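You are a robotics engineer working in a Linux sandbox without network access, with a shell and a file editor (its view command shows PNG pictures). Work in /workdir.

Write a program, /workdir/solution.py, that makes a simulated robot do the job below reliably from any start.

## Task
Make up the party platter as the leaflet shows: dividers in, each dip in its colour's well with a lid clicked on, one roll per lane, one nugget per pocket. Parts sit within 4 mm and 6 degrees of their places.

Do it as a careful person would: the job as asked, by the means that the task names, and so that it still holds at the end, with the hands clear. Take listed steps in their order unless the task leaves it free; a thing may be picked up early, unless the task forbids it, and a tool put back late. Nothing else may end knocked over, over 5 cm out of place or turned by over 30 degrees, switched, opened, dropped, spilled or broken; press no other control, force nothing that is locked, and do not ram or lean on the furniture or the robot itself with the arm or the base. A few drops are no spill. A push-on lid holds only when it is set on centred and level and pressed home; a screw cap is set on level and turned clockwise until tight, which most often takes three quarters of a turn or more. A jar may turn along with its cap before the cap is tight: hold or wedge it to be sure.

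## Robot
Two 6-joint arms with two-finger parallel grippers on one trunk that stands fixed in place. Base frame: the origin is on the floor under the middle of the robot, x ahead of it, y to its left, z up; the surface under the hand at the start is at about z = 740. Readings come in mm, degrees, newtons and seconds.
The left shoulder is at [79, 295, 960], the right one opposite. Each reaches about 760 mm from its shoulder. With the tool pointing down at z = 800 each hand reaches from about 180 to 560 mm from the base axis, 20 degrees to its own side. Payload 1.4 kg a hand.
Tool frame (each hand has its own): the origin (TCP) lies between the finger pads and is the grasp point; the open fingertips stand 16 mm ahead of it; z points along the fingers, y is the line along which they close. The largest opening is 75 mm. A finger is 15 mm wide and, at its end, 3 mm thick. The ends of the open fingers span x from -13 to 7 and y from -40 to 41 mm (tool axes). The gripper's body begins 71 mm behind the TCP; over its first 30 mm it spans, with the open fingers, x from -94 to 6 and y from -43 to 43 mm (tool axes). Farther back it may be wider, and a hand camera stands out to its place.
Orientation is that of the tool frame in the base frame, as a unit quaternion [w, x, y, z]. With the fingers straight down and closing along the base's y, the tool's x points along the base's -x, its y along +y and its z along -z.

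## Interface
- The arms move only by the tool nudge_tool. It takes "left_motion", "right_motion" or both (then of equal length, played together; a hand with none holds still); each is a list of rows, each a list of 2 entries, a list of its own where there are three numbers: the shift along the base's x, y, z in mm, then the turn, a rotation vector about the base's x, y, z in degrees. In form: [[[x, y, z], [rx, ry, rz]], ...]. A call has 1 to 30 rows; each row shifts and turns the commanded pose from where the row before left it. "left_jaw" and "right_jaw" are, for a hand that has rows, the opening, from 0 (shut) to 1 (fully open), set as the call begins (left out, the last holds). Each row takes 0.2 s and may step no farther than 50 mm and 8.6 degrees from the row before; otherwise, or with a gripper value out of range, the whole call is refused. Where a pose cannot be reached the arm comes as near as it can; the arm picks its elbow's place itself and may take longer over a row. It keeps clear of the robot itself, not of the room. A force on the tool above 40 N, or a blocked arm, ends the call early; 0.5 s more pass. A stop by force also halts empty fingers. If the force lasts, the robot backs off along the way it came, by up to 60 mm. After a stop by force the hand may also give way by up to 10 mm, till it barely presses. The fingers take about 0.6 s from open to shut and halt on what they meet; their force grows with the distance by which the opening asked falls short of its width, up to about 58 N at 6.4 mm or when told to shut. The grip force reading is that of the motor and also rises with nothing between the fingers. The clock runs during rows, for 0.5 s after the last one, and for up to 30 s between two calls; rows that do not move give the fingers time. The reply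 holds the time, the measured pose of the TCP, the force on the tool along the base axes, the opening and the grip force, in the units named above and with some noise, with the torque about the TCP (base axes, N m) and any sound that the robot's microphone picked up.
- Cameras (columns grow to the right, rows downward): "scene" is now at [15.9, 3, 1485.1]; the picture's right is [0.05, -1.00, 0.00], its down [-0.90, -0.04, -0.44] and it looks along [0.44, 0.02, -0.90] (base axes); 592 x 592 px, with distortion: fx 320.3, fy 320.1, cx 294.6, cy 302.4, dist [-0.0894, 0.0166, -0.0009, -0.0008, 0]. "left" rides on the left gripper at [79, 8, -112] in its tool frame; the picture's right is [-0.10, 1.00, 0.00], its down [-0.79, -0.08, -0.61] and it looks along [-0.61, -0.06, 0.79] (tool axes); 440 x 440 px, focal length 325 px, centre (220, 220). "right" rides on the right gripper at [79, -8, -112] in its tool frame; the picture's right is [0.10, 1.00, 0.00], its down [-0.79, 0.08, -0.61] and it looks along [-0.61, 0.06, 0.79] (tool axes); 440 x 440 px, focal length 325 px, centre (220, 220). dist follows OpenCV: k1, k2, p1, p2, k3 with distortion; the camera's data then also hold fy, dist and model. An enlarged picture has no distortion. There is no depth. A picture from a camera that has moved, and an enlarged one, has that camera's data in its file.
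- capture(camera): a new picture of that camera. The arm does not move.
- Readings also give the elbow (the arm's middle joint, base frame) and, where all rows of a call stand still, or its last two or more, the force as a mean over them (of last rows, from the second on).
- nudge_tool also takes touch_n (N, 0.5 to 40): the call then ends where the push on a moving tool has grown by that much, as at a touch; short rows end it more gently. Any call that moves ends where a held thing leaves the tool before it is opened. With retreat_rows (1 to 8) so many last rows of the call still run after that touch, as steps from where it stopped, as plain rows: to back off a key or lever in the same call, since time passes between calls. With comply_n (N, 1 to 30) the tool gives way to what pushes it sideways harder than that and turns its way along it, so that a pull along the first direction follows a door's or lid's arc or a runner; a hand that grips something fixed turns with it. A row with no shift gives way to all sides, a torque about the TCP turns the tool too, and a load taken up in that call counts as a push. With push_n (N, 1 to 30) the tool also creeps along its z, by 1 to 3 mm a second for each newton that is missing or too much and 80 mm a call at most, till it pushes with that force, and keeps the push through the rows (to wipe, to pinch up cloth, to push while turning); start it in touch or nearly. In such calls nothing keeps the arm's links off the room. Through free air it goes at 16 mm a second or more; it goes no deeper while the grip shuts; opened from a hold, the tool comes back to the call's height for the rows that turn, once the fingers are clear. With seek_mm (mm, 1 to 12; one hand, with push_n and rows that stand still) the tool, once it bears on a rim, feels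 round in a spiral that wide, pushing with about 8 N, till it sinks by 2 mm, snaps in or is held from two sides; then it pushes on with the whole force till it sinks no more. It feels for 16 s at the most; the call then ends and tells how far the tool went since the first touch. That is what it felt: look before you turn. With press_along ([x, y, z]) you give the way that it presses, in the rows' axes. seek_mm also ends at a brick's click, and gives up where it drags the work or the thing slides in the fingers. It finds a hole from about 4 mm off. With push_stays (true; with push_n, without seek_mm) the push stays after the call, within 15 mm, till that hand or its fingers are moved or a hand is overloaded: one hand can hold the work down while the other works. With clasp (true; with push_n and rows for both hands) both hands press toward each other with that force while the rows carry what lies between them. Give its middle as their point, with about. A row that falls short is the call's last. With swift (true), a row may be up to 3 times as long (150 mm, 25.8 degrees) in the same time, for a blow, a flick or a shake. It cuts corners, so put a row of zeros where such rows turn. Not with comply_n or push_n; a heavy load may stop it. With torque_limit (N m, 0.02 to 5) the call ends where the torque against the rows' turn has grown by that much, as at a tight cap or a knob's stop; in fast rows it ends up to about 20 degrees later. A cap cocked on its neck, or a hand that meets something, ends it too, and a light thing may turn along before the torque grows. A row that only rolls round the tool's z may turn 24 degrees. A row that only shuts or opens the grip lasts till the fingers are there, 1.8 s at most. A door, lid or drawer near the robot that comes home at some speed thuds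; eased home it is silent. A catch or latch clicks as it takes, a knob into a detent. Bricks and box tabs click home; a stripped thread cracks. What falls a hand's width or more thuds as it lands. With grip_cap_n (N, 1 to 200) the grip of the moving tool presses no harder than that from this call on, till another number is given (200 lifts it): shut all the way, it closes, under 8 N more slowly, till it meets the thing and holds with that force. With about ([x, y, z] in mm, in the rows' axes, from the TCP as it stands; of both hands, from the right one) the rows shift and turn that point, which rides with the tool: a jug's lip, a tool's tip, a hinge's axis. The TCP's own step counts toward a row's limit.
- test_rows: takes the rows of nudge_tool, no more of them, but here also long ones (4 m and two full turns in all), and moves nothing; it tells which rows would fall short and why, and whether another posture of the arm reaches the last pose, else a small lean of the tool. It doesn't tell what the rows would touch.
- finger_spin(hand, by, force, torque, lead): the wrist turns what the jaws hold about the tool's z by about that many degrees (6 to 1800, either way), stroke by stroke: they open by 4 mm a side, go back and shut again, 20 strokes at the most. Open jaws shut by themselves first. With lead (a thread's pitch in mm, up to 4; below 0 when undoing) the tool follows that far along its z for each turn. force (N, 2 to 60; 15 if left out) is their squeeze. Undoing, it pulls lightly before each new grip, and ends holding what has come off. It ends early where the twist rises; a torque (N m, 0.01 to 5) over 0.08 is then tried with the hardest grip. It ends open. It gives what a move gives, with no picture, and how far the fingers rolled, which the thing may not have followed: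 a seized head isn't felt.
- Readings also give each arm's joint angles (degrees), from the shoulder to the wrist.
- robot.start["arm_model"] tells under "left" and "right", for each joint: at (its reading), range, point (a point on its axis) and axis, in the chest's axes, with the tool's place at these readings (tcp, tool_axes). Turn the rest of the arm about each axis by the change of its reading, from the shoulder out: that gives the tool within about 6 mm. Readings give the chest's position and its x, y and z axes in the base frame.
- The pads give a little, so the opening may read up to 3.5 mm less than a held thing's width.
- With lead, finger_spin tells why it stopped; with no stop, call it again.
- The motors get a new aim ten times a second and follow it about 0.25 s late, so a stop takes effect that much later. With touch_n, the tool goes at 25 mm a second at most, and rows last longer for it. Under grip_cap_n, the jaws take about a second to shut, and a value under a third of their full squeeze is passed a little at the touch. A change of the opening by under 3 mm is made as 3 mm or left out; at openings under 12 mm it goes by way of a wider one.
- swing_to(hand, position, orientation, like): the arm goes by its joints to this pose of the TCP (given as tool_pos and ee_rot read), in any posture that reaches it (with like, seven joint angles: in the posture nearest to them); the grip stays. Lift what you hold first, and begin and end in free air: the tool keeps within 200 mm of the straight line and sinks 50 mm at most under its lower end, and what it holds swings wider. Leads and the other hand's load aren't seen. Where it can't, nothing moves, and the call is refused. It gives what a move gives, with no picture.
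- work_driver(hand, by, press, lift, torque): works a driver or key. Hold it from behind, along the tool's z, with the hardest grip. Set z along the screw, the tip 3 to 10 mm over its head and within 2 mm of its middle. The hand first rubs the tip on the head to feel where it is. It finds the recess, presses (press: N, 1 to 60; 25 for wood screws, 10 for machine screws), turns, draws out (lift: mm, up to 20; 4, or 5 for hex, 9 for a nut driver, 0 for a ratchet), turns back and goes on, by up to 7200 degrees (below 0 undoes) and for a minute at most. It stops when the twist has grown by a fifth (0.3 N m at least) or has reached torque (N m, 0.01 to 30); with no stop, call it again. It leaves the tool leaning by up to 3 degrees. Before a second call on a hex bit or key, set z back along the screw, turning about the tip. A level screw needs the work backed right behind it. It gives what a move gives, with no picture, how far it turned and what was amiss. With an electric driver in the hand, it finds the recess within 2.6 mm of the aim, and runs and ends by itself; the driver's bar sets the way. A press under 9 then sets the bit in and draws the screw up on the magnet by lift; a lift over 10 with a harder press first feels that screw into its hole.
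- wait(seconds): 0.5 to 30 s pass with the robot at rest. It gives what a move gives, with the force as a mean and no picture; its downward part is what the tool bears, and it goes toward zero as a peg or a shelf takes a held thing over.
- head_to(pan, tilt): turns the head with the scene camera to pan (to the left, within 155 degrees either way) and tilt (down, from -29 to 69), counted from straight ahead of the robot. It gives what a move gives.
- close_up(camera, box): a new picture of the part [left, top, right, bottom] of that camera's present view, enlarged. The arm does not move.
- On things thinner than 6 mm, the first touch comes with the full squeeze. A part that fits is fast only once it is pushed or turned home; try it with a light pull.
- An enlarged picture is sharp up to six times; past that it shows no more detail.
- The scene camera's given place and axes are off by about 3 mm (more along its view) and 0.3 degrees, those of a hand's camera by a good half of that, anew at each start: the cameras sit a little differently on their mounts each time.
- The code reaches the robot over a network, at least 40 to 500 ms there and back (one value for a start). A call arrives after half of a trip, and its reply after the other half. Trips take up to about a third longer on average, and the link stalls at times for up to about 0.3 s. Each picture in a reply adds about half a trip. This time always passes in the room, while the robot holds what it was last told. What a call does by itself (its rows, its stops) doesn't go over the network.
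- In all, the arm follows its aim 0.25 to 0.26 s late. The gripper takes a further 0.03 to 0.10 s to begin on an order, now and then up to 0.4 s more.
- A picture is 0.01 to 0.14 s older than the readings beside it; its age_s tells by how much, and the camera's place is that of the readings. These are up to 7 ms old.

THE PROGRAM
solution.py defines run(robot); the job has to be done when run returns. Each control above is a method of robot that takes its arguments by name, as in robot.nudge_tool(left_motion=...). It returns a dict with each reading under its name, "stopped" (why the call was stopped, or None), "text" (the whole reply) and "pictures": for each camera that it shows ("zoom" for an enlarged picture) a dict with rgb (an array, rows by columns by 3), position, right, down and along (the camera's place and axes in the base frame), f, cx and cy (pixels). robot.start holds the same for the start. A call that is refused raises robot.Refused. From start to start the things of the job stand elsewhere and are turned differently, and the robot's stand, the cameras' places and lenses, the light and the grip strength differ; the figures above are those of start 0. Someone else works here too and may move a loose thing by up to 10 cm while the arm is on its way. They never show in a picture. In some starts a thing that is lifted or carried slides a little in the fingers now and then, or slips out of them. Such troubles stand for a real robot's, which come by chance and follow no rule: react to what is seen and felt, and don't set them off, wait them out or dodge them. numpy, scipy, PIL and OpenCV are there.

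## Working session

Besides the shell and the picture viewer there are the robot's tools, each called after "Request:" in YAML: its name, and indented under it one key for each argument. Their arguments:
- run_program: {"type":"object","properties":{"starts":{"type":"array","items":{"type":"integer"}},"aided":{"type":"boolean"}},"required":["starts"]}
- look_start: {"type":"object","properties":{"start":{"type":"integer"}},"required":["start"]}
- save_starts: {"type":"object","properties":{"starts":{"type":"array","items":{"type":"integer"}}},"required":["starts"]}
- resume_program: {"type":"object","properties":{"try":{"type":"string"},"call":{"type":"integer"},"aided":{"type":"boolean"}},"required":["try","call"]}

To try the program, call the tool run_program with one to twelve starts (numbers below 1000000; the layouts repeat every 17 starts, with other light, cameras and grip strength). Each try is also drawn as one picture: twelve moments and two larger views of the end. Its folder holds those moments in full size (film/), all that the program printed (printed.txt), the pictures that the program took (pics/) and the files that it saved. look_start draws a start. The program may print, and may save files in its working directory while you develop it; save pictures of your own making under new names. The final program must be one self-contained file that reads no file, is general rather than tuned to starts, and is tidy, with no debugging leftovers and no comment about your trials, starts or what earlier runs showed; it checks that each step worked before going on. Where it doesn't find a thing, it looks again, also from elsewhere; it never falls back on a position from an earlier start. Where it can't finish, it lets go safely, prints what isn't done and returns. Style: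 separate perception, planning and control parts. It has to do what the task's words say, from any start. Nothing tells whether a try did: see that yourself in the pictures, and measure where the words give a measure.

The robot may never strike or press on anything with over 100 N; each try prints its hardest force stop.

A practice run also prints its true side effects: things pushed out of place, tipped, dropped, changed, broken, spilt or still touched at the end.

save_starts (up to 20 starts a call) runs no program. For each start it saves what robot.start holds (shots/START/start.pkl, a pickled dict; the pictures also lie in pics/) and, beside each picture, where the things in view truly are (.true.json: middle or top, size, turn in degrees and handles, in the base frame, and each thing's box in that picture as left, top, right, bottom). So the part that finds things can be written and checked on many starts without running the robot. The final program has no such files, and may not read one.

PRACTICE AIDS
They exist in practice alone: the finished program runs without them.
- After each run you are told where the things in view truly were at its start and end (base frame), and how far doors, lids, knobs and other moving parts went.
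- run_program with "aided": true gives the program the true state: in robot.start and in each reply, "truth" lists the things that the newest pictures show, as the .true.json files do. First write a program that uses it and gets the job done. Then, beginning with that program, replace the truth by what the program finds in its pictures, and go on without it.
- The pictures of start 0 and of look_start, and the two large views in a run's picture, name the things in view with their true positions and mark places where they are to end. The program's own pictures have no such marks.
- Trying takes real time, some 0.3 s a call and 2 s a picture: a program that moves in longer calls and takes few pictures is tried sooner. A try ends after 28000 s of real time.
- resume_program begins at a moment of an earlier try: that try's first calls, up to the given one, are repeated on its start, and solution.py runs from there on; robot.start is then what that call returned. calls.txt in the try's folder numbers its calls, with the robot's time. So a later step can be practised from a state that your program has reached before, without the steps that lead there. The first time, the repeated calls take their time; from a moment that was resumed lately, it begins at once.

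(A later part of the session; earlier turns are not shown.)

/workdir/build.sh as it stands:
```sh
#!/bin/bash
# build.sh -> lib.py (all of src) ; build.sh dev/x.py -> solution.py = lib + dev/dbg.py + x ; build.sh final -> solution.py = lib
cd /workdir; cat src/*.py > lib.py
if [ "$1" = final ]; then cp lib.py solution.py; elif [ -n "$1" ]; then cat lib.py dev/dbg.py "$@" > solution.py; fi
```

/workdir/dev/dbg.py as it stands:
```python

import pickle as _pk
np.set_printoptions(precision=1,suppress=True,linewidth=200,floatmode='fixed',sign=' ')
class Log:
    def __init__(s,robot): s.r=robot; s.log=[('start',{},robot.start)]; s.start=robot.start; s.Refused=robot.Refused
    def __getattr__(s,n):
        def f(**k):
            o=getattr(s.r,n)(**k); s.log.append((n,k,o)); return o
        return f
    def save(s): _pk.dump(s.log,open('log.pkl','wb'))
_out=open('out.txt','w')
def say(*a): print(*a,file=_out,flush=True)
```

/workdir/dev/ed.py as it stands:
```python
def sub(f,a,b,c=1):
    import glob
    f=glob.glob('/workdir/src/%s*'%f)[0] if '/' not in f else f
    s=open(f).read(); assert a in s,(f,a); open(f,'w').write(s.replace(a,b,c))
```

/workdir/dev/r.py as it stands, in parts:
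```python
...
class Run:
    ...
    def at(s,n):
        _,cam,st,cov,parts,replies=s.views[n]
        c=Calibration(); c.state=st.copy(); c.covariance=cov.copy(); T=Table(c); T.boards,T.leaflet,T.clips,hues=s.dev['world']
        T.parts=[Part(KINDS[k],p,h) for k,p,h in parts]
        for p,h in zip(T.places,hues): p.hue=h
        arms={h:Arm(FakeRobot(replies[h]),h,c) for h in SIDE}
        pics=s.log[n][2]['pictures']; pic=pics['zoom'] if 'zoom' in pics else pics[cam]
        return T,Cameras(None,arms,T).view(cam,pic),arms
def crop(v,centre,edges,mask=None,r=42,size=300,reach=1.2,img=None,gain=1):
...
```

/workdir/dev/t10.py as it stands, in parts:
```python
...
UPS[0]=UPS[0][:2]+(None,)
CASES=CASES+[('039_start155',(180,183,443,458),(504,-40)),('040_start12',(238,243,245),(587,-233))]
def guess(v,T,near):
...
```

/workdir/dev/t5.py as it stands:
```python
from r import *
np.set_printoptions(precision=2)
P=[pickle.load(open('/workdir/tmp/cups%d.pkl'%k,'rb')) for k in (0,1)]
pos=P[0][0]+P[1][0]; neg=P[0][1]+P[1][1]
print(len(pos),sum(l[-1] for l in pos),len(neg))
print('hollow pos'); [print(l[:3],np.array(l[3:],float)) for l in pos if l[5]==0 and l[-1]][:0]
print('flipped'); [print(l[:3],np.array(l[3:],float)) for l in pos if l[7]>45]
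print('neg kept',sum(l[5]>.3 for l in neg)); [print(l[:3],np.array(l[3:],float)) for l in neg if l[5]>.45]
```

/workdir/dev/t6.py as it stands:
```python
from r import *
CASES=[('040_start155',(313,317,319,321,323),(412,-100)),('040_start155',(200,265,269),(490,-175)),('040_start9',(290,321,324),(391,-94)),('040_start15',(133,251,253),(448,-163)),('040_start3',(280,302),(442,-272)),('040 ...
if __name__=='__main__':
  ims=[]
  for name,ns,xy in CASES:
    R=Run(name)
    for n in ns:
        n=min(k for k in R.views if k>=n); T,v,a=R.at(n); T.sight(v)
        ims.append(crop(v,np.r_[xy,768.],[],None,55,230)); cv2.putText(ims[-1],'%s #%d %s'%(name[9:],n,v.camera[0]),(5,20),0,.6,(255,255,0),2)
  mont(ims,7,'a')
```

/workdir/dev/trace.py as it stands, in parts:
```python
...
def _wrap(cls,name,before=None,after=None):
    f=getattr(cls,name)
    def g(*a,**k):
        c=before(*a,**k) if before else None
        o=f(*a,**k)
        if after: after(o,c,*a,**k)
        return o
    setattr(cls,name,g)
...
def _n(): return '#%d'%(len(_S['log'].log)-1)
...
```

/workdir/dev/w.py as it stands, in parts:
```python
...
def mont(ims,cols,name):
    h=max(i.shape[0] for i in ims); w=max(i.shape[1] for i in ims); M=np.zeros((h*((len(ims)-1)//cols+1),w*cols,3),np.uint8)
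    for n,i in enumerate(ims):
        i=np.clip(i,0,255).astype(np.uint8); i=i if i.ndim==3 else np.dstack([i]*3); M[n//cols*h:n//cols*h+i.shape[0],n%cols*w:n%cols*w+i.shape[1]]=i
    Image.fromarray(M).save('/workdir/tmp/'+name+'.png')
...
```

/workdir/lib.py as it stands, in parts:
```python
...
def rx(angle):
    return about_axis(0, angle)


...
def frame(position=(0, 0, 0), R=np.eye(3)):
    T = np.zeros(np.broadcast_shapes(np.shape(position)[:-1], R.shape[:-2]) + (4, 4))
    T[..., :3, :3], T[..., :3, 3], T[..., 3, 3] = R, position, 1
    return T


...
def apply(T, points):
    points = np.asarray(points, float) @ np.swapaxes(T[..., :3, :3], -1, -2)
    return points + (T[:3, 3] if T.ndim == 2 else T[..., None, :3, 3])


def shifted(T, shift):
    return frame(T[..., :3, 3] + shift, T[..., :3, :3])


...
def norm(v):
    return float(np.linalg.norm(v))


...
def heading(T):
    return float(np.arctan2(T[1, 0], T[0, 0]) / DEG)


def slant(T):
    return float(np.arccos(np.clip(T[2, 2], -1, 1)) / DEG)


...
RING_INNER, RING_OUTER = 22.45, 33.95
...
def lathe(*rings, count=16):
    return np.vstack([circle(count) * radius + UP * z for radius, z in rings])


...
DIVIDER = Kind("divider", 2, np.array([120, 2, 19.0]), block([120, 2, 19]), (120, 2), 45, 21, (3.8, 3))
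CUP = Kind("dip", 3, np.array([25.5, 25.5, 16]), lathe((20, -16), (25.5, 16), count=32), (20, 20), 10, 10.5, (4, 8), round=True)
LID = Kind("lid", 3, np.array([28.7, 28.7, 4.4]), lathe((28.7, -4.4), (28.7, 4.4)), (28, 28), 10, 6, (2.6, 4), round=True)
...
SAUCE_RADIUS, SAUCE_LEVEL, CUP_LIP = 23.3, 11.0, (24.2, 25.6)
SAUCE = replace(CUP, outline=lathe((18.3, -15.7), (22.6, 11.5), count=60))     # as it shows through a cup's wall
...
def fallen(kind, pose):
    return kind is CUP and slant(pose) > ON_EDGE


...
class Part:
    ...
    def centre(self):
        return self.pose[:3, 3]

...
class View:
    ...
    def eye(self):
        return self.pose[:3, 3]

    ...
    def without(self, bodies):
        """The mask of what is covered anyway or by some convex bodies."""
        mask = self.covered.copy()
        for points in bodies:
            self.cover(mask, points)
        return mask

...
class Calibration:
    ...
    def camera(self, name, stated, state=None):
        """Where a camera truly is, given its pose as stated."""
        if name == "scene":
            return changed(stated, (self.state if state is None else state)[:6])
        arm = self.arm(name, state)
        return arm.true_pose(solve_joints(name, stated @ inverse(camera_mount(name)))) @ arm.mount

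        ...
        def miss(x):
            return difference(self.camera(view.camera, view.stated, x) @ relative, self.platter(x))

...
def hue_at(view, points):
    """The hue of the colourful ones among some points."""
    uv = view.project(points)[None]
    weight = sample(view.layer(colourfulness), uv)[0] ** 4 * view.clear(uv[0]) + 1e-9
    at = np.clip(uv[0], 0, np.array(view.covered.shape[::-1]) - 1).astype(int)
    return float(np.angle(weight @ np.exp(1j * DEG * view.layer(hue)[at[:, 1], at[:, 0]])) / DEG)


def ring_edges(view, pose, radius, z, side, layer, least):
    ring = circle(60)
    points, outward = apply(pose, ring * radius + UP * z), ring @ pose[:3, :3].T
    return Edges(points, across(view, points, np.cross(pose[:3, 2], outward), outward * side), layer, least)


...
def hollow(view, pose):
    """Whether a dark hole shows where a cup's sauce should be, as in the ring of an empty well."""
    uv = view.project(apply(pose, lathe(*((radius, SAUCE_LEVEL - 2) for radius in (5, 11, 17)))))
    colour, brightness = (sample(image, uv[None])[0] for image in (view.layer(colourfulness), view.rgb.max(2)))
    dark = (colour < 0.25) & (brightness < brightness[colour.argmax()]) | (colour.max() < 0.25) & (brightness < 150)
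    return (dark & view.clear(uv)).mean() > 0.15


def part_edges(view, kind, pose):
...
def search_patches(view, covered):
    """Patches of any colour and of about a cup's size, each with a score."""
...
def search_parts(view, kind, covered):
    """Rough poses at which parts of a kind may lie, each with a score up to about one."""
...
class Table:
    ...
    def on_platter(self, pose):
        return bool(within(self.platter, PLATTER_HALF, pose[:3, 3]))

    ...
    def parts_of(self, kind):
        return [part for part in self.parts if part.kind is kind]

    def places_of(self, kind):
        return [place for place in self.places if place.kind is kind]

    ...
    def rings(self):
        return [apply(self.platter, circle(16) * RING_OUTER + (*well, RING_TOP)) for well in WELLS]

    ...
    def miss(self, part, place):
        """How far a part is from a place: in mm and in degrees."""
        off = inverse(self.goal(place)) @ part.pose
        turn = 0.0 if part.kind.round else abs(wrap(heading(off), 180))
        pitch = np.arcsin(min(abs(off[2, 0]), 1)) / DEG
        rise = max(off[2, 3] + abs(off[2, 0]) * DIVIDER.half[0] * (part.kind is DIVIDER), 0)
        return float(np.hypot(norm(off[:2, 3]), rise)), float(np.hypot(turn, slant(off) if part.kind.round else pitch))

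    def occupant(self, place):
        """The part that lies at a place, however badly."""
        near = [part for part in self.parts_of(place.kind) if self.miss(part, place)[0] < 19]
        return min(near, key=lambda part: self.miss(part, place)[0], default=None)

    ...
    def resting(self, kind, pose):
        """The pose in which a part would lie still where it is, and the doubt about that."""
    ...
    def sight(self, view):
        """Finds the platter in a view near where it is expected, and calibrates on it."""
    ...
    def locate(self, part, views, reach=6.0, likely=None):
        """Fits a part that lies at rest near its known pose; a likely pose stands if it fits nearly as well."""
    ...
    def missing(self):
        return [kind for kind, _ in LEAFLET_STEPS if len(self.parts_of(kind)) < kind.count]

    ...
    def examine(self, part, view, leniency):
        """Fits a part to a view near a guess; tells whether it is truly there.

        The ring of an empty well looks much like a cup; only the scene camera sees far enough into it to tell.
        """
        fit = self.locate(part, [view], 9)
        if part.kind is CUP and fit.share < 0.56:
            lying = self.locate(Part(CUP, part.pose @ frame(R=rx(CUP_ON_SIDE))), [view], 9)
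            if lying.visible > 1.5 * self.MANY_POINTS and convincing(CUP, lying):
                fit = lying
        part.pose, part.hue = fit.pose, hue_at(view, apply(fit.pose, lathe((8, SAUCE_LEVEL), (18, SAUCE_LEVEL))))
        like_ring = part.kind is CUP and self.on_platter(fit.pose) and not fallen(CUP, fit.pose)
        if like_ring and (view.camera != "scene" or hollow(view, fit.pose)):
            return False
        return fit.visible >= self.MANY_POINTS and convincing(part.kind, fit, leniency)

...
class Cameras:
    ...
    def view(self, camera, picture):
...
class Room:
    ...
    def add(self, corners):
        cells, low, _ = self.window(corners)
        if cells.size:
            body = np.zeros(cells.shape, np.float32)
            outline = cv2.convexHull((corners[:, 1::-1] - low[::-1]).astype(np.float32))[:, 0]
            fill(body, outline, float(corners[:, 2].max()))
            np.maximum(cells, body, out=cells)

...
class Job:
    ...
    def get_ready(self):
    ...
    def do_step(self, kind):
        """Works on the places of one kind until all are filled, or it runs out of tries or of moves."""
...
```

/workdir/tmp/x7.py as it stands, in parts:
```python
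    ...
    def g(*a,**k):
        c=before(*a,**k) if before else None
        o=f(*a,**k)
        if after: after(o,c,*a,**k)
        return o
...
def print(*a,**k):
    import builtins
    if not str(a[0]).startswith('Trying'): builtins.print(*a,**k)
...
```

```bash
cd /workdir && python3 - <<'E'
import sys
sys.path[:0]=['dev']
from ed import *
sub('60','''        like_ring = part.kind is CUP and self.on_platter(fit.pose) and not fallen(CUP, fit.pose)
        if like_ring and (view.camera != "scene" or hollow(view, fit.pose)):
''','''        at_well = any(self.miss(part, well)[0] < RING_OUTER for well in self.places_of(CUP))
        if part.kind is CUP and at_well and not fallen(CUP, part.pose) and (view.camera != "scene" or hollow(view, part.pose)):
''')
E
./build.sh; cd dev; cat > t12.py <<'E'
from r import *
for name,n,xy in [('040_start3',392,(277,-197)),('040_start6',174,(342,-34)),('040_start6',200,(342,-34)),('041_start10',185,(375,-70)),('041_start10',166,(375,-70))]:
    R=Run(name); T,v,a=R.at(n); T.sight(v)
    print(name,n,[(p.centre) for p in T.parts_of(CUP)])
    T.parts=[p for p in T.parts if p.kind is not CUP or norm(p.centre[:2]-xy)>70 and p.centre[2]<790]; k=len(T.parts)
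    print(' missing',CUP in T.missing())
    for tag,gs in (('s',search_parts(v,CUP,v.covered)),('f',search_patches(v,v.without([p.corners for p in T.parts if p.kind is not LID]+T.rings())))):
        for s,pose in gs:
            if norm(pose[:2,3]-xy)<60:
                drop=T.resting(CUP,pose)[0][2,3]-pose[2,3]; p=Part(CUP,shifted(pose,(pose[:3,3]-v.eye)*drop/(pose[2,3]-v.eye[2]))); c=p.centre
                f=T.locate(p,[v],9); g=T.locate(Part(CUP,p.pose@frame(R=rx(80))),[v],9)
                print(' ',tag,round(s,2),c,f.matched,f.visible,g.matched,g.visible,slant(g.pose),g.pose[:3,3])
E
python3 t12.py; (timeout 500 python3 t4.py 0 & timeout 500 python3 t4.py 1; wait) ; python3 t5.py | sed -n '/flipped/,$p'
```

```text
040_start3 392 [array([288.2, -73.1, 762.4]), array([442.1, -74.8, 763.0]), array([364.1, -73.8, 762.9])]
 missing False
  s 1.22 [ 270.9 -193.2  767.2] 44 84 98 98 162.75127020244517 [ 275.7 -196.7  762.2]
  f 0.99 [ 278.0 -196.0  765.5] 42 91 98 98 162.82398712550798 [ 275.8 -196.8  762.2]
040_start6 174 [array([ 423.1,   39.7,  760.5]), array([ 315.5, -210.9,  763.9]), array([ 410.1, -203.8,  764.0])]
 missing False
  s 0.15 [ 328.3   17.9  772.4] 15 73 34 85 86.55548290101834 [ 327.8   22.0  779.0]
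  f 0.95 [343.6 -34.2 762.0] 24 76 84 97 165.93233558502004 [338.5 -32.2 762.1]
040_start6 200 [array([ 315.6, -210.7,  764.0]), array([ 410.2, -203.7,  764.1])]
 missing True
  s 0.29 [ 322.0   20.5  772.4] 21 77 29 72 96.1910677523721 [ 329.0   15.6  778.9]
  f 0.17 [344.2 -44.1 765.2] 33 100 72 102 165.25227689925097 [338.5 -33.2 762.4]
041_start10 185 [array([ 516.9, -199.8,  764.4]), array([ 421.8, -199.9,  764.7])]
 missing True
  s 0.0 [406.4 -62.3 767.2] 10 78 24 102 72.37053285454519 [416.5 -61.1 768.6]
  f 0.95 [379.3 -71.2 767.2] 29 51 77 79 179.7479430136419 [375.7 -70.8 767.3]
041_start10 166 [array([ 517.6, -199.7,  764.6]), array([ 422.6, -199.9,  764.8]), array([357.2, -69.5, 772.0])]
 missing True
  s 0.0 [400.6 -32.3 767.2] 25 74 15 38 84.64341518426747 [388.3 -35.2 768.8]
  s 0.0 [416.0 -84.4 767.2] 10 73 21 85 73.37094650420646 [417.8 -83.4 773.4]
flipped
('038_start99', 105, 'left') [ 535.00 -192.00    0.54   74.00   78.49    0.00]
('039_start153', 101, 'left') [ 428.00 -240.00    0.48   79.00   94.81    0.00]
('038_start85', 100, 'left') [ 428.00 -240.00    0.55   73.00   96.19    0.00]
('038_start85', 225, 'right') [349.00 -16.00   0.55  96.00  61.74   1.00]
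('039_start158', 88, 'left') [ 428.00 -189.00    0.47   88.00   94.92    0.00]
('039_start161', 92, 'left') [ 480.00 -189.00    0.52   79.00   91.11    0.00]
('039_start161', 106, 'left') [ 480.00 -189.00    0.47   78.00   96.71    0.00]
('039_start163', 98, 'left') [ 518.00 -199.00    0.52   52.00   59.08    0.00]
neg kept 3
('038_start86', 127, 'right') [319.00 -49.00   1.00   0.59   8.00   1.00]
('038_start98', 107, 'right') [322.00 -15.00   1.00   0.46   9.04   1.00]
('039_start161', 116, 'right') [ 385.00    3.00    1.00    0.53   13.05    1.00]
```

```bash
cd /workdir && python3 - <<'E'
import sys
sys.path[:0]=['dev']
from ed import *
sub('60','''        at_well = any(self.miss(part, well)[0] < RING_OUTER for well in self.places_of(CUP))
        if part.kind is CUP and at_well and not fallen(CUP, part.pose) and (view.camera != "scene" or hollow(view, part.pose)):
''','''        like_ring = part.kind is CUP and self.on_platter(fit.pose) and not fallen(CUP, fit.pose)
        if like_ring and (view.camera != "scene" or hollow(view, fit.pose)):
''')
E
cat > dev/x12.py <<'E'
def _work(s):
    s.get_ready(); s.steps_behind.add(DIVIDER); s.do_step(CUP)
Job.work=_work
def _rp2(s):
    T=s.table; print('dips',[np.round(T.miss(T.occupant(pl),pl),1).tolist() if T.occupant(pl) else None for pl in T.places_of(CUP)])
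Job.report=_rp2
_wrap(Table,'search_fallen',lambda s,v:len(s.parts),lambda o,c,s,v:say(_n(),'fallen',[(p.centre,round(heading(p.pose)),round(slant(p.pose)),round(p.hue)) for p in s.parts[c:]]))
E
./build.sh dev/trace.py dev/x12.py; grep -n DROPPED runs/040_start12/out.txt runs/040_start3/out.txt runs/040_start6/out.txt; sed -n '127,138p' runs/041_start10/calls.txt | cut -c1-150
```

```text
runs/040_start12/out.txt:23:#118 DROPPED [ 376.0 -171.2  825.0]
runs/040_start12/out.txt:52:#190 DROPPED [ 466.5 -189.2  825.0]
runs/040_start3/out.txt:30:#174 DROPPED [ 308.0 -219.1  825.0]
runs/040_start3/out.txt:59:#274 DROPPED [ 435.5 -260.0  825.0]
runs/040_start3/out.txt:88:#365 DROPPED [ 309.0 -153.6  825.0]
runs/040_start6/out.txt:26:#148 DROPPED [356.1 -45.2 825.0]
runs/040_start6/out.txt:52:#215 DROPPED [376.5 -74.5 825.0]
runs/040_start6/out.txt:203:#699 DROPPED [ 300.7 -127.4  825.0]
127 294.2 s nudge_tool
128 299.9 s nudge_tool
129 302.0 s nudge_tool
130 304.7 s nudge_tool
131 304.8 s capture
132 311.8 s nudge_tool
133 314.0 s nudge_tool
134 314.2 s close_up
135 314.5 s close_up
136 314.7 s close_up
137 322.3 s nudge_tool
138 322.4 s capture
```

Request:
resume_program:
  try: "041_start10"
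  call: 136

```text
start 10: the program ran to its end; ended at 951 s after 256 calls; force stops 0; side effects: none; picture: runs/042_start10/film.png
truly, at the start (base frame, mm): party platter middle [450.0, 34.0, 755.0], turned -90.0 degrees; platter divider middle [433.0, -354.0, 767.0], turned -90.0 degrees; platter divider middle [433.0, -400.0, 767.0], turned -90.0 degrees; golden spring roll middle [300.0, 401.0, 760.0], turned -87.0 degrees; golden spring roll middle [358.0, 407.0, 760.0], turned -92.0 degrees; golden spring roll middle [416.0, 401.0, 760.0], turned -89.0 degrees; golden spring roll middle [474.0, 407.0, 760.0], turned -93.0 degrees; golden spring roll middle [532.0, 401.0, 760.0], turned -88.0 degrees; golden spring roll middle [618.0, 489.0, 758.0], turned -119.0 degrees; golden nugget middle [286.0, 274.0, 759.0], turned -74.0 degrees; golden nugget middle [358.0, 278.0, 759.0], turned -96.0 degrees; golden nugget middle [416.0, 270.0, 759.0], turned 92.0 degrees; golden nugget middle [474.0, 278.0, 759.0], turned -87.0 degrees; golden nugget middle [632.0, 368.0, 754.0], turned -92.0 degrees; golden nugget middle [630.0, 299.0, 756.0], turned 89.0 degrees; chilli dip cup middle [423.0, -200.0, 764.0], turned -90.0 degrees
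truly, at the end (base frame, mm): party platter middle [450.0, 34.0, 755.0], turned -90.0 degrees; platter divider middle [449.0, -7.0, 765.0], turned -90.0 degrees; platter divider middle [450.0, 76.0, 765.0], turned -90.0 degrees; golden spring roll middle [300.0, 401.0, 760.0], turned -87.0 degrees; golden spring roll middle [358.0, 407.0, 760.0], turned -92.0 degrees; golden spring roll middle [416.0, 401.0, 760.0], turned -89.0 degrees; golden spring roll middle [474.0, 407.0, 760.0], turned -93.0 degrees; golden spring roll middle [532.0, 401.0, 760.0], turned -88.0 degrees; golden spring roll middle [618.0, 489.0, 758.0], turned -119.0 degrees; golden nugget middle [286.0, 274.0, 759.0], turned -74.0 degrees; golden nugget middle [358.0, 278.0, 759.0], turned -96.0 degrees; golden nugget middle [416.0, 270.0, 759.0], turned 92.0 degrees; golden nugget middle [474.0, 278.0, 759.0], turned -87.0 degrees; golden nugget middle [632.0, 368.0, 754.0], turned -92.0 degrees; golden nugget middle [630.0, 299.0, 756.0], turned 89.0 degrees; chilli dip cup middle [371.0, 34.0, 762.0], turned -90.0 degrees
dips [[0.3, 1.9], [0.5, 0.6], [2.1, 1.0]]
```

Request:
resume_program:
  try: "040_start12"
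  call: 124

```text
start 12: the program ran to its end; ended at 948 s after 262 calls; force stops 0; side effects: none; picture: runs/043_start12/film.png
truly, at the start (base frame, mm): party platter middle [440.0, -21.0, 755.0], turned -89.0 degrees; platter divider middle [390.0, -408.0, 767.0], turned -90.0 degrees; platter divider middle [390.0, -454.0, 767.0], turned -90.0 degrees; golden spring roll middle [226.0, 400.0, 760.0], turned 99.0 degrees; golden spring roll middle [306.0, 413.0, 760.0], turned -91.0 degrees; golden spring roll middle [350.0, 353.0, 760.0], turned -90.0 degrees; golden spring roll middle [399.0, 391.0, 760.0], turned 92.0 degrees; golden spring roll middle [466.0, 352.0, 760.0], turned -89.0 degrees; golden spring roll middle [524.0, 358.0, 760.0], turned -92.0 degrees; golden nugget middle [233.0, 224.0, 759.0], turned -86.0 degrees; golden nugget middle [291.0, 231.0, 759.0], turned -97.0 degrees; golden nugget middle [354.0, 247.0, 759.0], turned 89.0 degrees; golden nugget middle [407.0, 230.0, 759.0], turned -88.0 degrees; golden nugget middle [489.0, 200.0, 759.0], turned -84.0 degrees; golden nugget middle [654.0, 243.0, 751.0], turned -153.0 degrees; chilli dip cup middle [382.0, -254.0, 764.0], turned -90.0 degrees
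truly, at the end (base frame, mm): party platter middle [440.0, -21.0, 755.0], turned -89.0 degrees; platter divider middle [441.0, -63.0, 765.0], turned -89.0 degrees; platter divider middle [439.0, 21.0, 765.0], turned -89.0 degrees; golden spring roll middle [226.0, 400.0, 760.0], turned 99.0 degrees; golden spring roll middle [306.0, 413.0, 760.0], turned -91.0 degrees; golden spring roll middle [350.0, 353.0, 760.0], turned -90.0 degrees; golden spring roll middle [399.0, 391.0, 760.0], turned 92.0 degrees; golden spring roll middle [466.0, 352.0, 760.0], turned -89.0 degrees; golden spring roll middle [524.0, 358.0, 760.0], turned -92.0 degrees; golden nugget middle [233.0, 224.0, 759.0], turned -86.0 degrees; golden nugget middle [291.0, 231.0, 759.0], turned -97.0 degrees; golden nugget middle [354.0, 247.0, 759.0], turned 89.0 degrees; golden nugget middle [407.0, 230.0, 759.0], turned -88.0 degrees; golden nugget middle [489.0, 200.0, 759.0], turned -84.0 degrees; golden nugget middle [654.0, 243.0, 751.0], turned -153.0 degrees; chilli dip cup middle [361.0, -22.0, 762.0], turned -87.0 degrees
dips [None, [1.3, 0.9], [2.2, 1.3]]
```

```bash
cd /workdir; cut -c1-170 runs/042_start10/out.txt | head -50; echo -----; cut -c1-170 runs/043_start12/out.txt | grep -v look | head -70
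```

```text
#32 survey [2, 2, 3, 6, 5]
#67 fallen [(array([377.9, -70.8, 762.1]), 0, 179, -64)]
ready [2, 3, 3, 6, 6] platter [ 448.5   34.1    0.2] offsets [-2.1 -2.1 -0.5] [-0.1  1.6 -1.1]
#67 t506 MOVE r dip(377,-70)->(325,-375)* c0.6 y90 t-165 l0 a0 g51/66/60
  seen #69 [-2.8  0.0  5.5  0.2  0.2 -1.0] (94, 96) 
  down #78 9 miss [-0.0 -0.4  0.3 -0.2  0.2 -0.1] 
  shut 47.9 12.8
#81 SETBACK the right arm was stopped: stopped in row 7 (right hand): the held thing left the tool; the commanded pose is now the measured one (94, 96)
  held #83 [-0.0 -0.3  0.1 -0.0 -0.0 -0.0] ('dip', 2, 60) platter (148, 155) 
#87 survey [2, 2, 3, 6, 6]
#89 look right [ 195.0 -221.9  755.0] True
#91 look right [ 195.0 -361.9  755.0] True
#93 look right [ 640.0 -221.9  755.0] True
#95 look right [ 640.0 -361.9  755.0] True
#98 look left [ 420.0  417.1  755.0] True
#101 look right [ 420.0 -221.9  755.0] True
#104 look left [ 420.0  277.1  755.0] True
#107 look right [ 420.0 -361.9  755.0] True
#109 look right [ 195.0   34.2  755.0] True
#111 look right [ 400.0   34.2  755.0] True
#111 fallen [(array([371.2, -89.4, 768.6]), -4, 83, -64)]
#111 t625 MOVE r dip(371,-89)->(300,-225)* c2.3 y90 t-35 l0 a0 g51/66/60
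  seen #113 [-0.8  0.0  1.0  0.9 -0.0  2.4] (74, 79) 
  down #123 10 miss [-0.3 -0.1 -1.3 -0.2  0.3  0.1] 
  shut 49.6 8.7
  held #127 [ 0.8  0.7  3.1 -0.4  5.7 -0.2] ('dip', 56, 83) platter (17, 66) 
  down #135 8 miss [ 0.2 -0.0  3.0 -0.0 -0.0 -0.0] 
  put #138 (90, 90) [-1.4  3.8  1.0]  
#138 t609 MOVE l dip(298,-221)->(526,34) c2.0 y-75 t35 l0 a0 g50/65/59
  seen #143 [-4.0  2.8 -1.4 -0.1  0.5 -0.0] (70, 76) 
  down #150 7 miss [-0.7  1.6 -3.3  0.5  0.2  0.1] 
  shut 49.8 10.7
  held #154 [-0.1  0.3  3.9 -0.8 -4.3  0.5] ('dip', 71, 100) platter (94, 102) 
  down #162 8 miss [ 2.9 -2.8  4.3 -0.6 -0.8 -0.2] JAM
  held #165 [ 2.7 -0.6 -0.9  0.5  7.2 -0.1] ('dip', 66, 139) platter (118, 121) 
  down #175 10 miss [ 2.2 -2.5  3.8 -0.8 -0.6 -0.2] 
  put #178 (65, 116) [ 1.0 -4.3  0.5] [  4.4  11.2] 
#178 t782 MOVE l dip(529,29)->(527,33) c2.0 y-75 t30 l0 a0 g50/65/59
  seen #180 [-1.5 -0.5 -0.6  1.3  1.3 -1.5] (68, 112) 
  down #188 8 miss [ 0.8 -0.3 -0.4 -0.1 -0.0 -0.1] 
  shut 49.3 8.9
  held #192 [ 5.8 -1.5 -3.8  0.3 -8.6 -0.1] ('dip', 70, 94) platter (107, 119) 
  down #199 7 miss [-0.4 -0.0 -0.6 -0.1  0.0  0.1] 
  put #202 (60, 83) [ 0.0  1.2  0.2] [ 1.2  1.5] 
#202 t695 MOVE r dip(516,-198)->(449,33) c0.8 y90 t20 l0 a0 g51/66/60
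  seen #206 [ 0.3  0.3  0.2  2.6  2.4  0.0] (87, 95) 
  down #213 7 miss [-0.2  0.0  0.5 -0.0 -0.1  0.0] 
  shut 49.8 13.8
  held #217 [ 1.4 -1.4  0.9  0.3  0.4 -0.2] ('dip', 104, 131) platter (149, 153) 
  down #224 7 miss [-0.2 -0.2 -0.6  0.1 -0.2 -0.1] 
-----
#32 survey [2, 2, 3, 6, 6]
#56 fallen [(array([ 356.9, -122.7,  762.1]), -2, 163, -38)]
ready [2, 3, 3, 6, 6] platter [441.1 -22.8   1.0] offsets [-0.4  1.6 -0.4] [ 2.1 -0.2  1.6]
#56 t429 MOVE r dip(356,-122)->(375,-325)* c3.0 y-90 t175 l0 a0 g51/56/60
#58 SETBACK the dip is not where it was (57, 96)
#62 survey [2, 2, 3, 6, 6]
#86 fallen [(array([ 356.4, -122.7,  762.1]), -2, 163, -38)]
#86 t514 MOVE r dip(356,-122)->(375,-350)* c3.2 y-90 t170 l0 a0 g51/56/60
#88 SETBACK the dip is not where it was (61, 96)
#92 survey [2, 2, 3, 6, 6]
#116 fallen [(array([ 356.4, -122.9,  762.1]), -2, 163, -38)]
#116 t600 MOVE r dip(356,-122)->(350,-400)* c3.7 y-90 t175 l0 a0 g51/56/60
#118 SETBACK the dip is not where it was (56, 96)
#122 survey [2, 2, 3, 6, 6]
#146 fallen [(array([ 356.2, -122.9,  762.1]), -2, 163, -38)]
#146 t686 MOVE r dip(356,-122)->(375,-350)* c4.0 y-90 t170 l0 a0 g51/56/60
  seen #148 [-0.9 -0.5  0.5  2.0 19.8 -2.5] (61, 96) 
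  down #158 10 miss [-0.0  0.2 -1.0  0.2  0.1  0.2] 
  tips up #159 [-1.5 -0.6  2.2]
  shut 47.3 11.7
  held #164 [ 0.1  0.2 -0.2  0.0  0.1 -0.1] ('dip', 9, 65) platter (213, 222) 
  down #171 7 miss [ 0.8 -0.0  0.1 -0.2 -0.5 -0.2] 
#174 SETBACK the dip is not where it was put (30, 64)
  gone #178 [('dip', array([ 375.8, -350.1,  778.1]))]
#178 survey [2, 2, 3, 6, 6]
#202 fallen [(array([ 371.3, -332.8,  770.4]), 31, 79, -17)]
#202 t831 MOVE r dip(476,-255)->(440,-23) c0.2 y60 t10 l0 a0 g50/65/59
  seen #204 [-0.2  0.2  0.3  1.0  2.1  0.0] (88, 96) 
  down #213 9 miss [-1.3 -0.1 -1.3  0.0  0.4 -0.2] 
  shut 49.6 10.7
  held #217 [ 1.3 -0.3 -0.2 -0.2  0.7  0.4] ('dip', 118, 121) platter (221, 222) 
  down #224 7 miss [-0.3 -0.2  0.3 -0.0  0.0 -0.2] 
  put #227 (85, 119) [-0.2 -0.1  0.5] [ 0.6  0.0] 
#227 t885 MOVE r dip(382,-255)->(362,-24) c0.2 y105 t-5 l0 a0 g50/65/59
  seen #229 [-0.4 -0.2  0.1 -0.2 -1.7  0.0] (120, 120) 
  down #237 8 miss [ 0.1 -0.3 -0.4 -0.3  0.1  0.0] 
  shut 49.6 10.5
  held #241 [-0.4  0.0 -0.2  0.1  0.5 -0.1] ('dip', 116, 122) platter (119, 127) 
  down #248 7 miss [ 0.0 -0.2  0.9 -0.1  0.0  0.1] 
  put #251 (108, 118) [-0.5 -0.5  1.1] [ 1.3  1.1] 
#251 SETBACK no dip is found that can be put in (108, 118)
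#256 survey [2, 3, 3, 6, 6]
#256 SETBACK no dip is found that can be put in (108, 118)
#259 survey [2, 3, 3, 6, 6]
#259 SETBACK no dip is found that can be put in (108, 118)
#262 survey [2, 3, 3, 6, 6]
real 329 s
```

```bash
cd /workdir/dev && cat > t13.py <<'E'
from r import *
from t6 import CASES
R=Run('043_start12'); ims=[]
print([round(w.hue) for w in R.at(58)[0].places_of(CUP)])
for n in (58,88,148,164,174,177,178,256):
    n=min(k for k in R.views if k>=n); T,v,a=R.at(n)
    p=min(T.parts_of(CUP),key=lambda p:p.hue); f=T.locate(p,[v],9)
    ims.append(crop(v,p.centre,part_edges(v,SAUCE,f.pose if n!=164 else p.pose),None,55,300)); cv2.putText(ims[-1],'#%d %s %d'%(n,v.camera[0],slant(f.pose)),(5,20),0,.6,(255,255,0),2)
mont(ims,4,'a')
C=[('043_start12',(177,178,182,184,186,188,190,192,194,196,198,200,202,256),(371,-333)),('042_start10',(85,86,107,109,111,113),(371,-89))]+CASES+[('039_start155',(180,183,443,458),(504,-40)),('040_start12',(238,243,245),(587,-233)),('040_start12',(123,),(356,-123)),('040_start3',(371,),(277,-197))]
for name,ns,xy in C:
    R=Run(name)
    for n in ns:
        n=min(k for k in R.views if k>=n); T,v,a=R.at(n)
        T.parts=[p for p in T.parts if p.kind is not CUP or norm(p.centre[:2]-xy)>40]
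        f=T.locate(Part(CUP,frame((*xy,768),rx(80))),[v],9)
        if fallen(CUP,f.pose) and f.share>.75 and f.visible>40:
            print(name,n,v.camera,round(f.share,2),[round(hue_at(v,apply(f.pose,P))) for P in (lathe((8,11),(18,11)),lathe((4,0),(10,0)),lathe((8,11),(8,0),(8,-11)))],[round(w.hue) for w in T.places_of(CUP)])
E
python3 t13.py
```

```text
[-44, 47, 6]
043_start12 178 scene 0.78 [-38, -40, -29] [-44, 47, 6]
043_start12 198 right 0.82 [-17, -36, -28] [-44, 47, 6]
043_start12 198 right 0.82 [-17, -36, -28] [-44, 47, 6]
043_start12 256 scene 0.8 [-38, -40, -29] [-44, 47, 6]
042_start10 85 scene 0.99 [-64, -63, -63] [-61, 48, 3]
042_start10 111 right 0.78 [-49, -49, -49] [-61, 48, 3]
042_start10 113 right 1.0 [-44, -44, -44] [-61, 48, 3]
040_start155 323 right 0.84 [46, 47, 47] [-37, 49, 7]
040_start155 200 scene 0.98 [41, 42, 40] [-37, 49, 7]
040_start155 265 right 0.99 [40, 40, 40] [-37, 49, 7]
040_start155 269 right 0.78 [42, 43, 43] [-37, 49, 7]
040_start9 290 scene 0.97 [11, 11, 10] [-41, 49, 7]
040_start9 321 scene 0.97 [11, 11, 11] [-41, 49, 7]
040_start9 324 scene 0.99 [11, 11, 11] [-41, 49, 7]
040_start15 135 scene 0.97 [-44, -37, -41] [-44, 47, 6]
040_start15 251 right 0.9 [-48, -48, -48] [-44, 47, 6]
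040_start15 253 right 1.0 [-51, -46, -50] [-44, 47, 6]
040_start3 280 scene 1.0 [32, 40, 38] [-39, 44, 6]
040_start3 302 right 1.0 [38, 38, 38] [-39, 44, 6]
040_start155 424 scene 0.88 [8, 8, 8] [-37, 49, 7]
040_start3 179 scene 0.78 [-40, -40, -40] [-39, 44, 6]
039_start155 180 right 0.76 [40, 40, 39] [-37, 49, 7]
039_start155 183 scene 0.93 [43, 43, 43] [-37, 49, 7]
039_start155 443 right 0.76 [37, 37, 37] [-37, 49, 7]
039_start155 458 scene 0.96 [42, 43, 43] [-37, 49, 7]
040_start12 243 right 0.99 [43, 43, 43] [-44, 52, 6]
040_start12 245 right 0.95 [42, 41, 41] [-44, 52, 6]
040_start12 123 scene 0.85 [-38, -39, -39] [-44, 52, 6]
040_start3 371 scene 1.0 [7, 6, 7] [-39, 44, 6]
```

View /workdir/tmp/a.png

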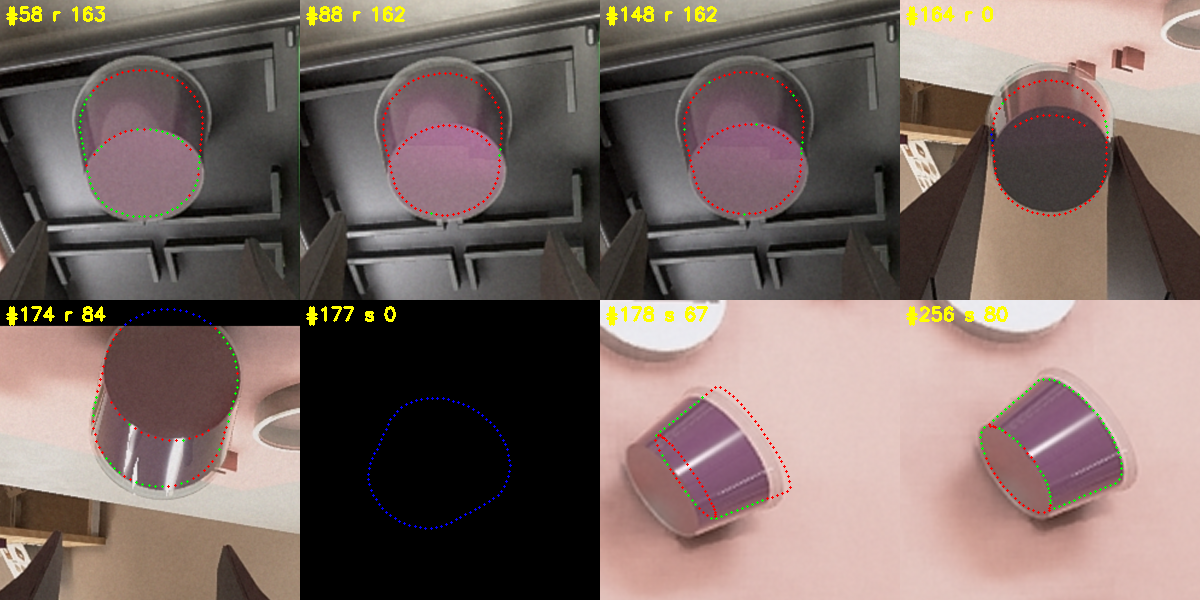

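```bash
cd /workdir && python3 - <<'E'
import sys
sys.path[:0]=['dev']
from ed import *
sub('60','part.pose, part.hue = fit.pose, hue_at(view, apply(fit.pose, lathe((8, SAUCE_LEVEL), (18, SAUCE_LEVEL))))','part.pose, part.hue = fit.pose, sauce_hue(view, fit.pose)')
sub('55','''def ring_edges(''','''def sauce_hue(view, pose):
    spots = lathe((4, 0), (10, 0)) if fallen(CUP, pose) else lathe((8, SAUCE_LEVEL), (18, SAUCE_LEVEL))
    return hue_at(view, apply(pose, spots))


def ring_edges(''')
E
./build.sh dev/trace.py && python3 -c "import lib" && rm -rf tmp/src_044 && cp -r src tmp/src_044; df -h /workdir | tail -1
```

```text
/dev/vda        252G   22G   60G  27% /
```

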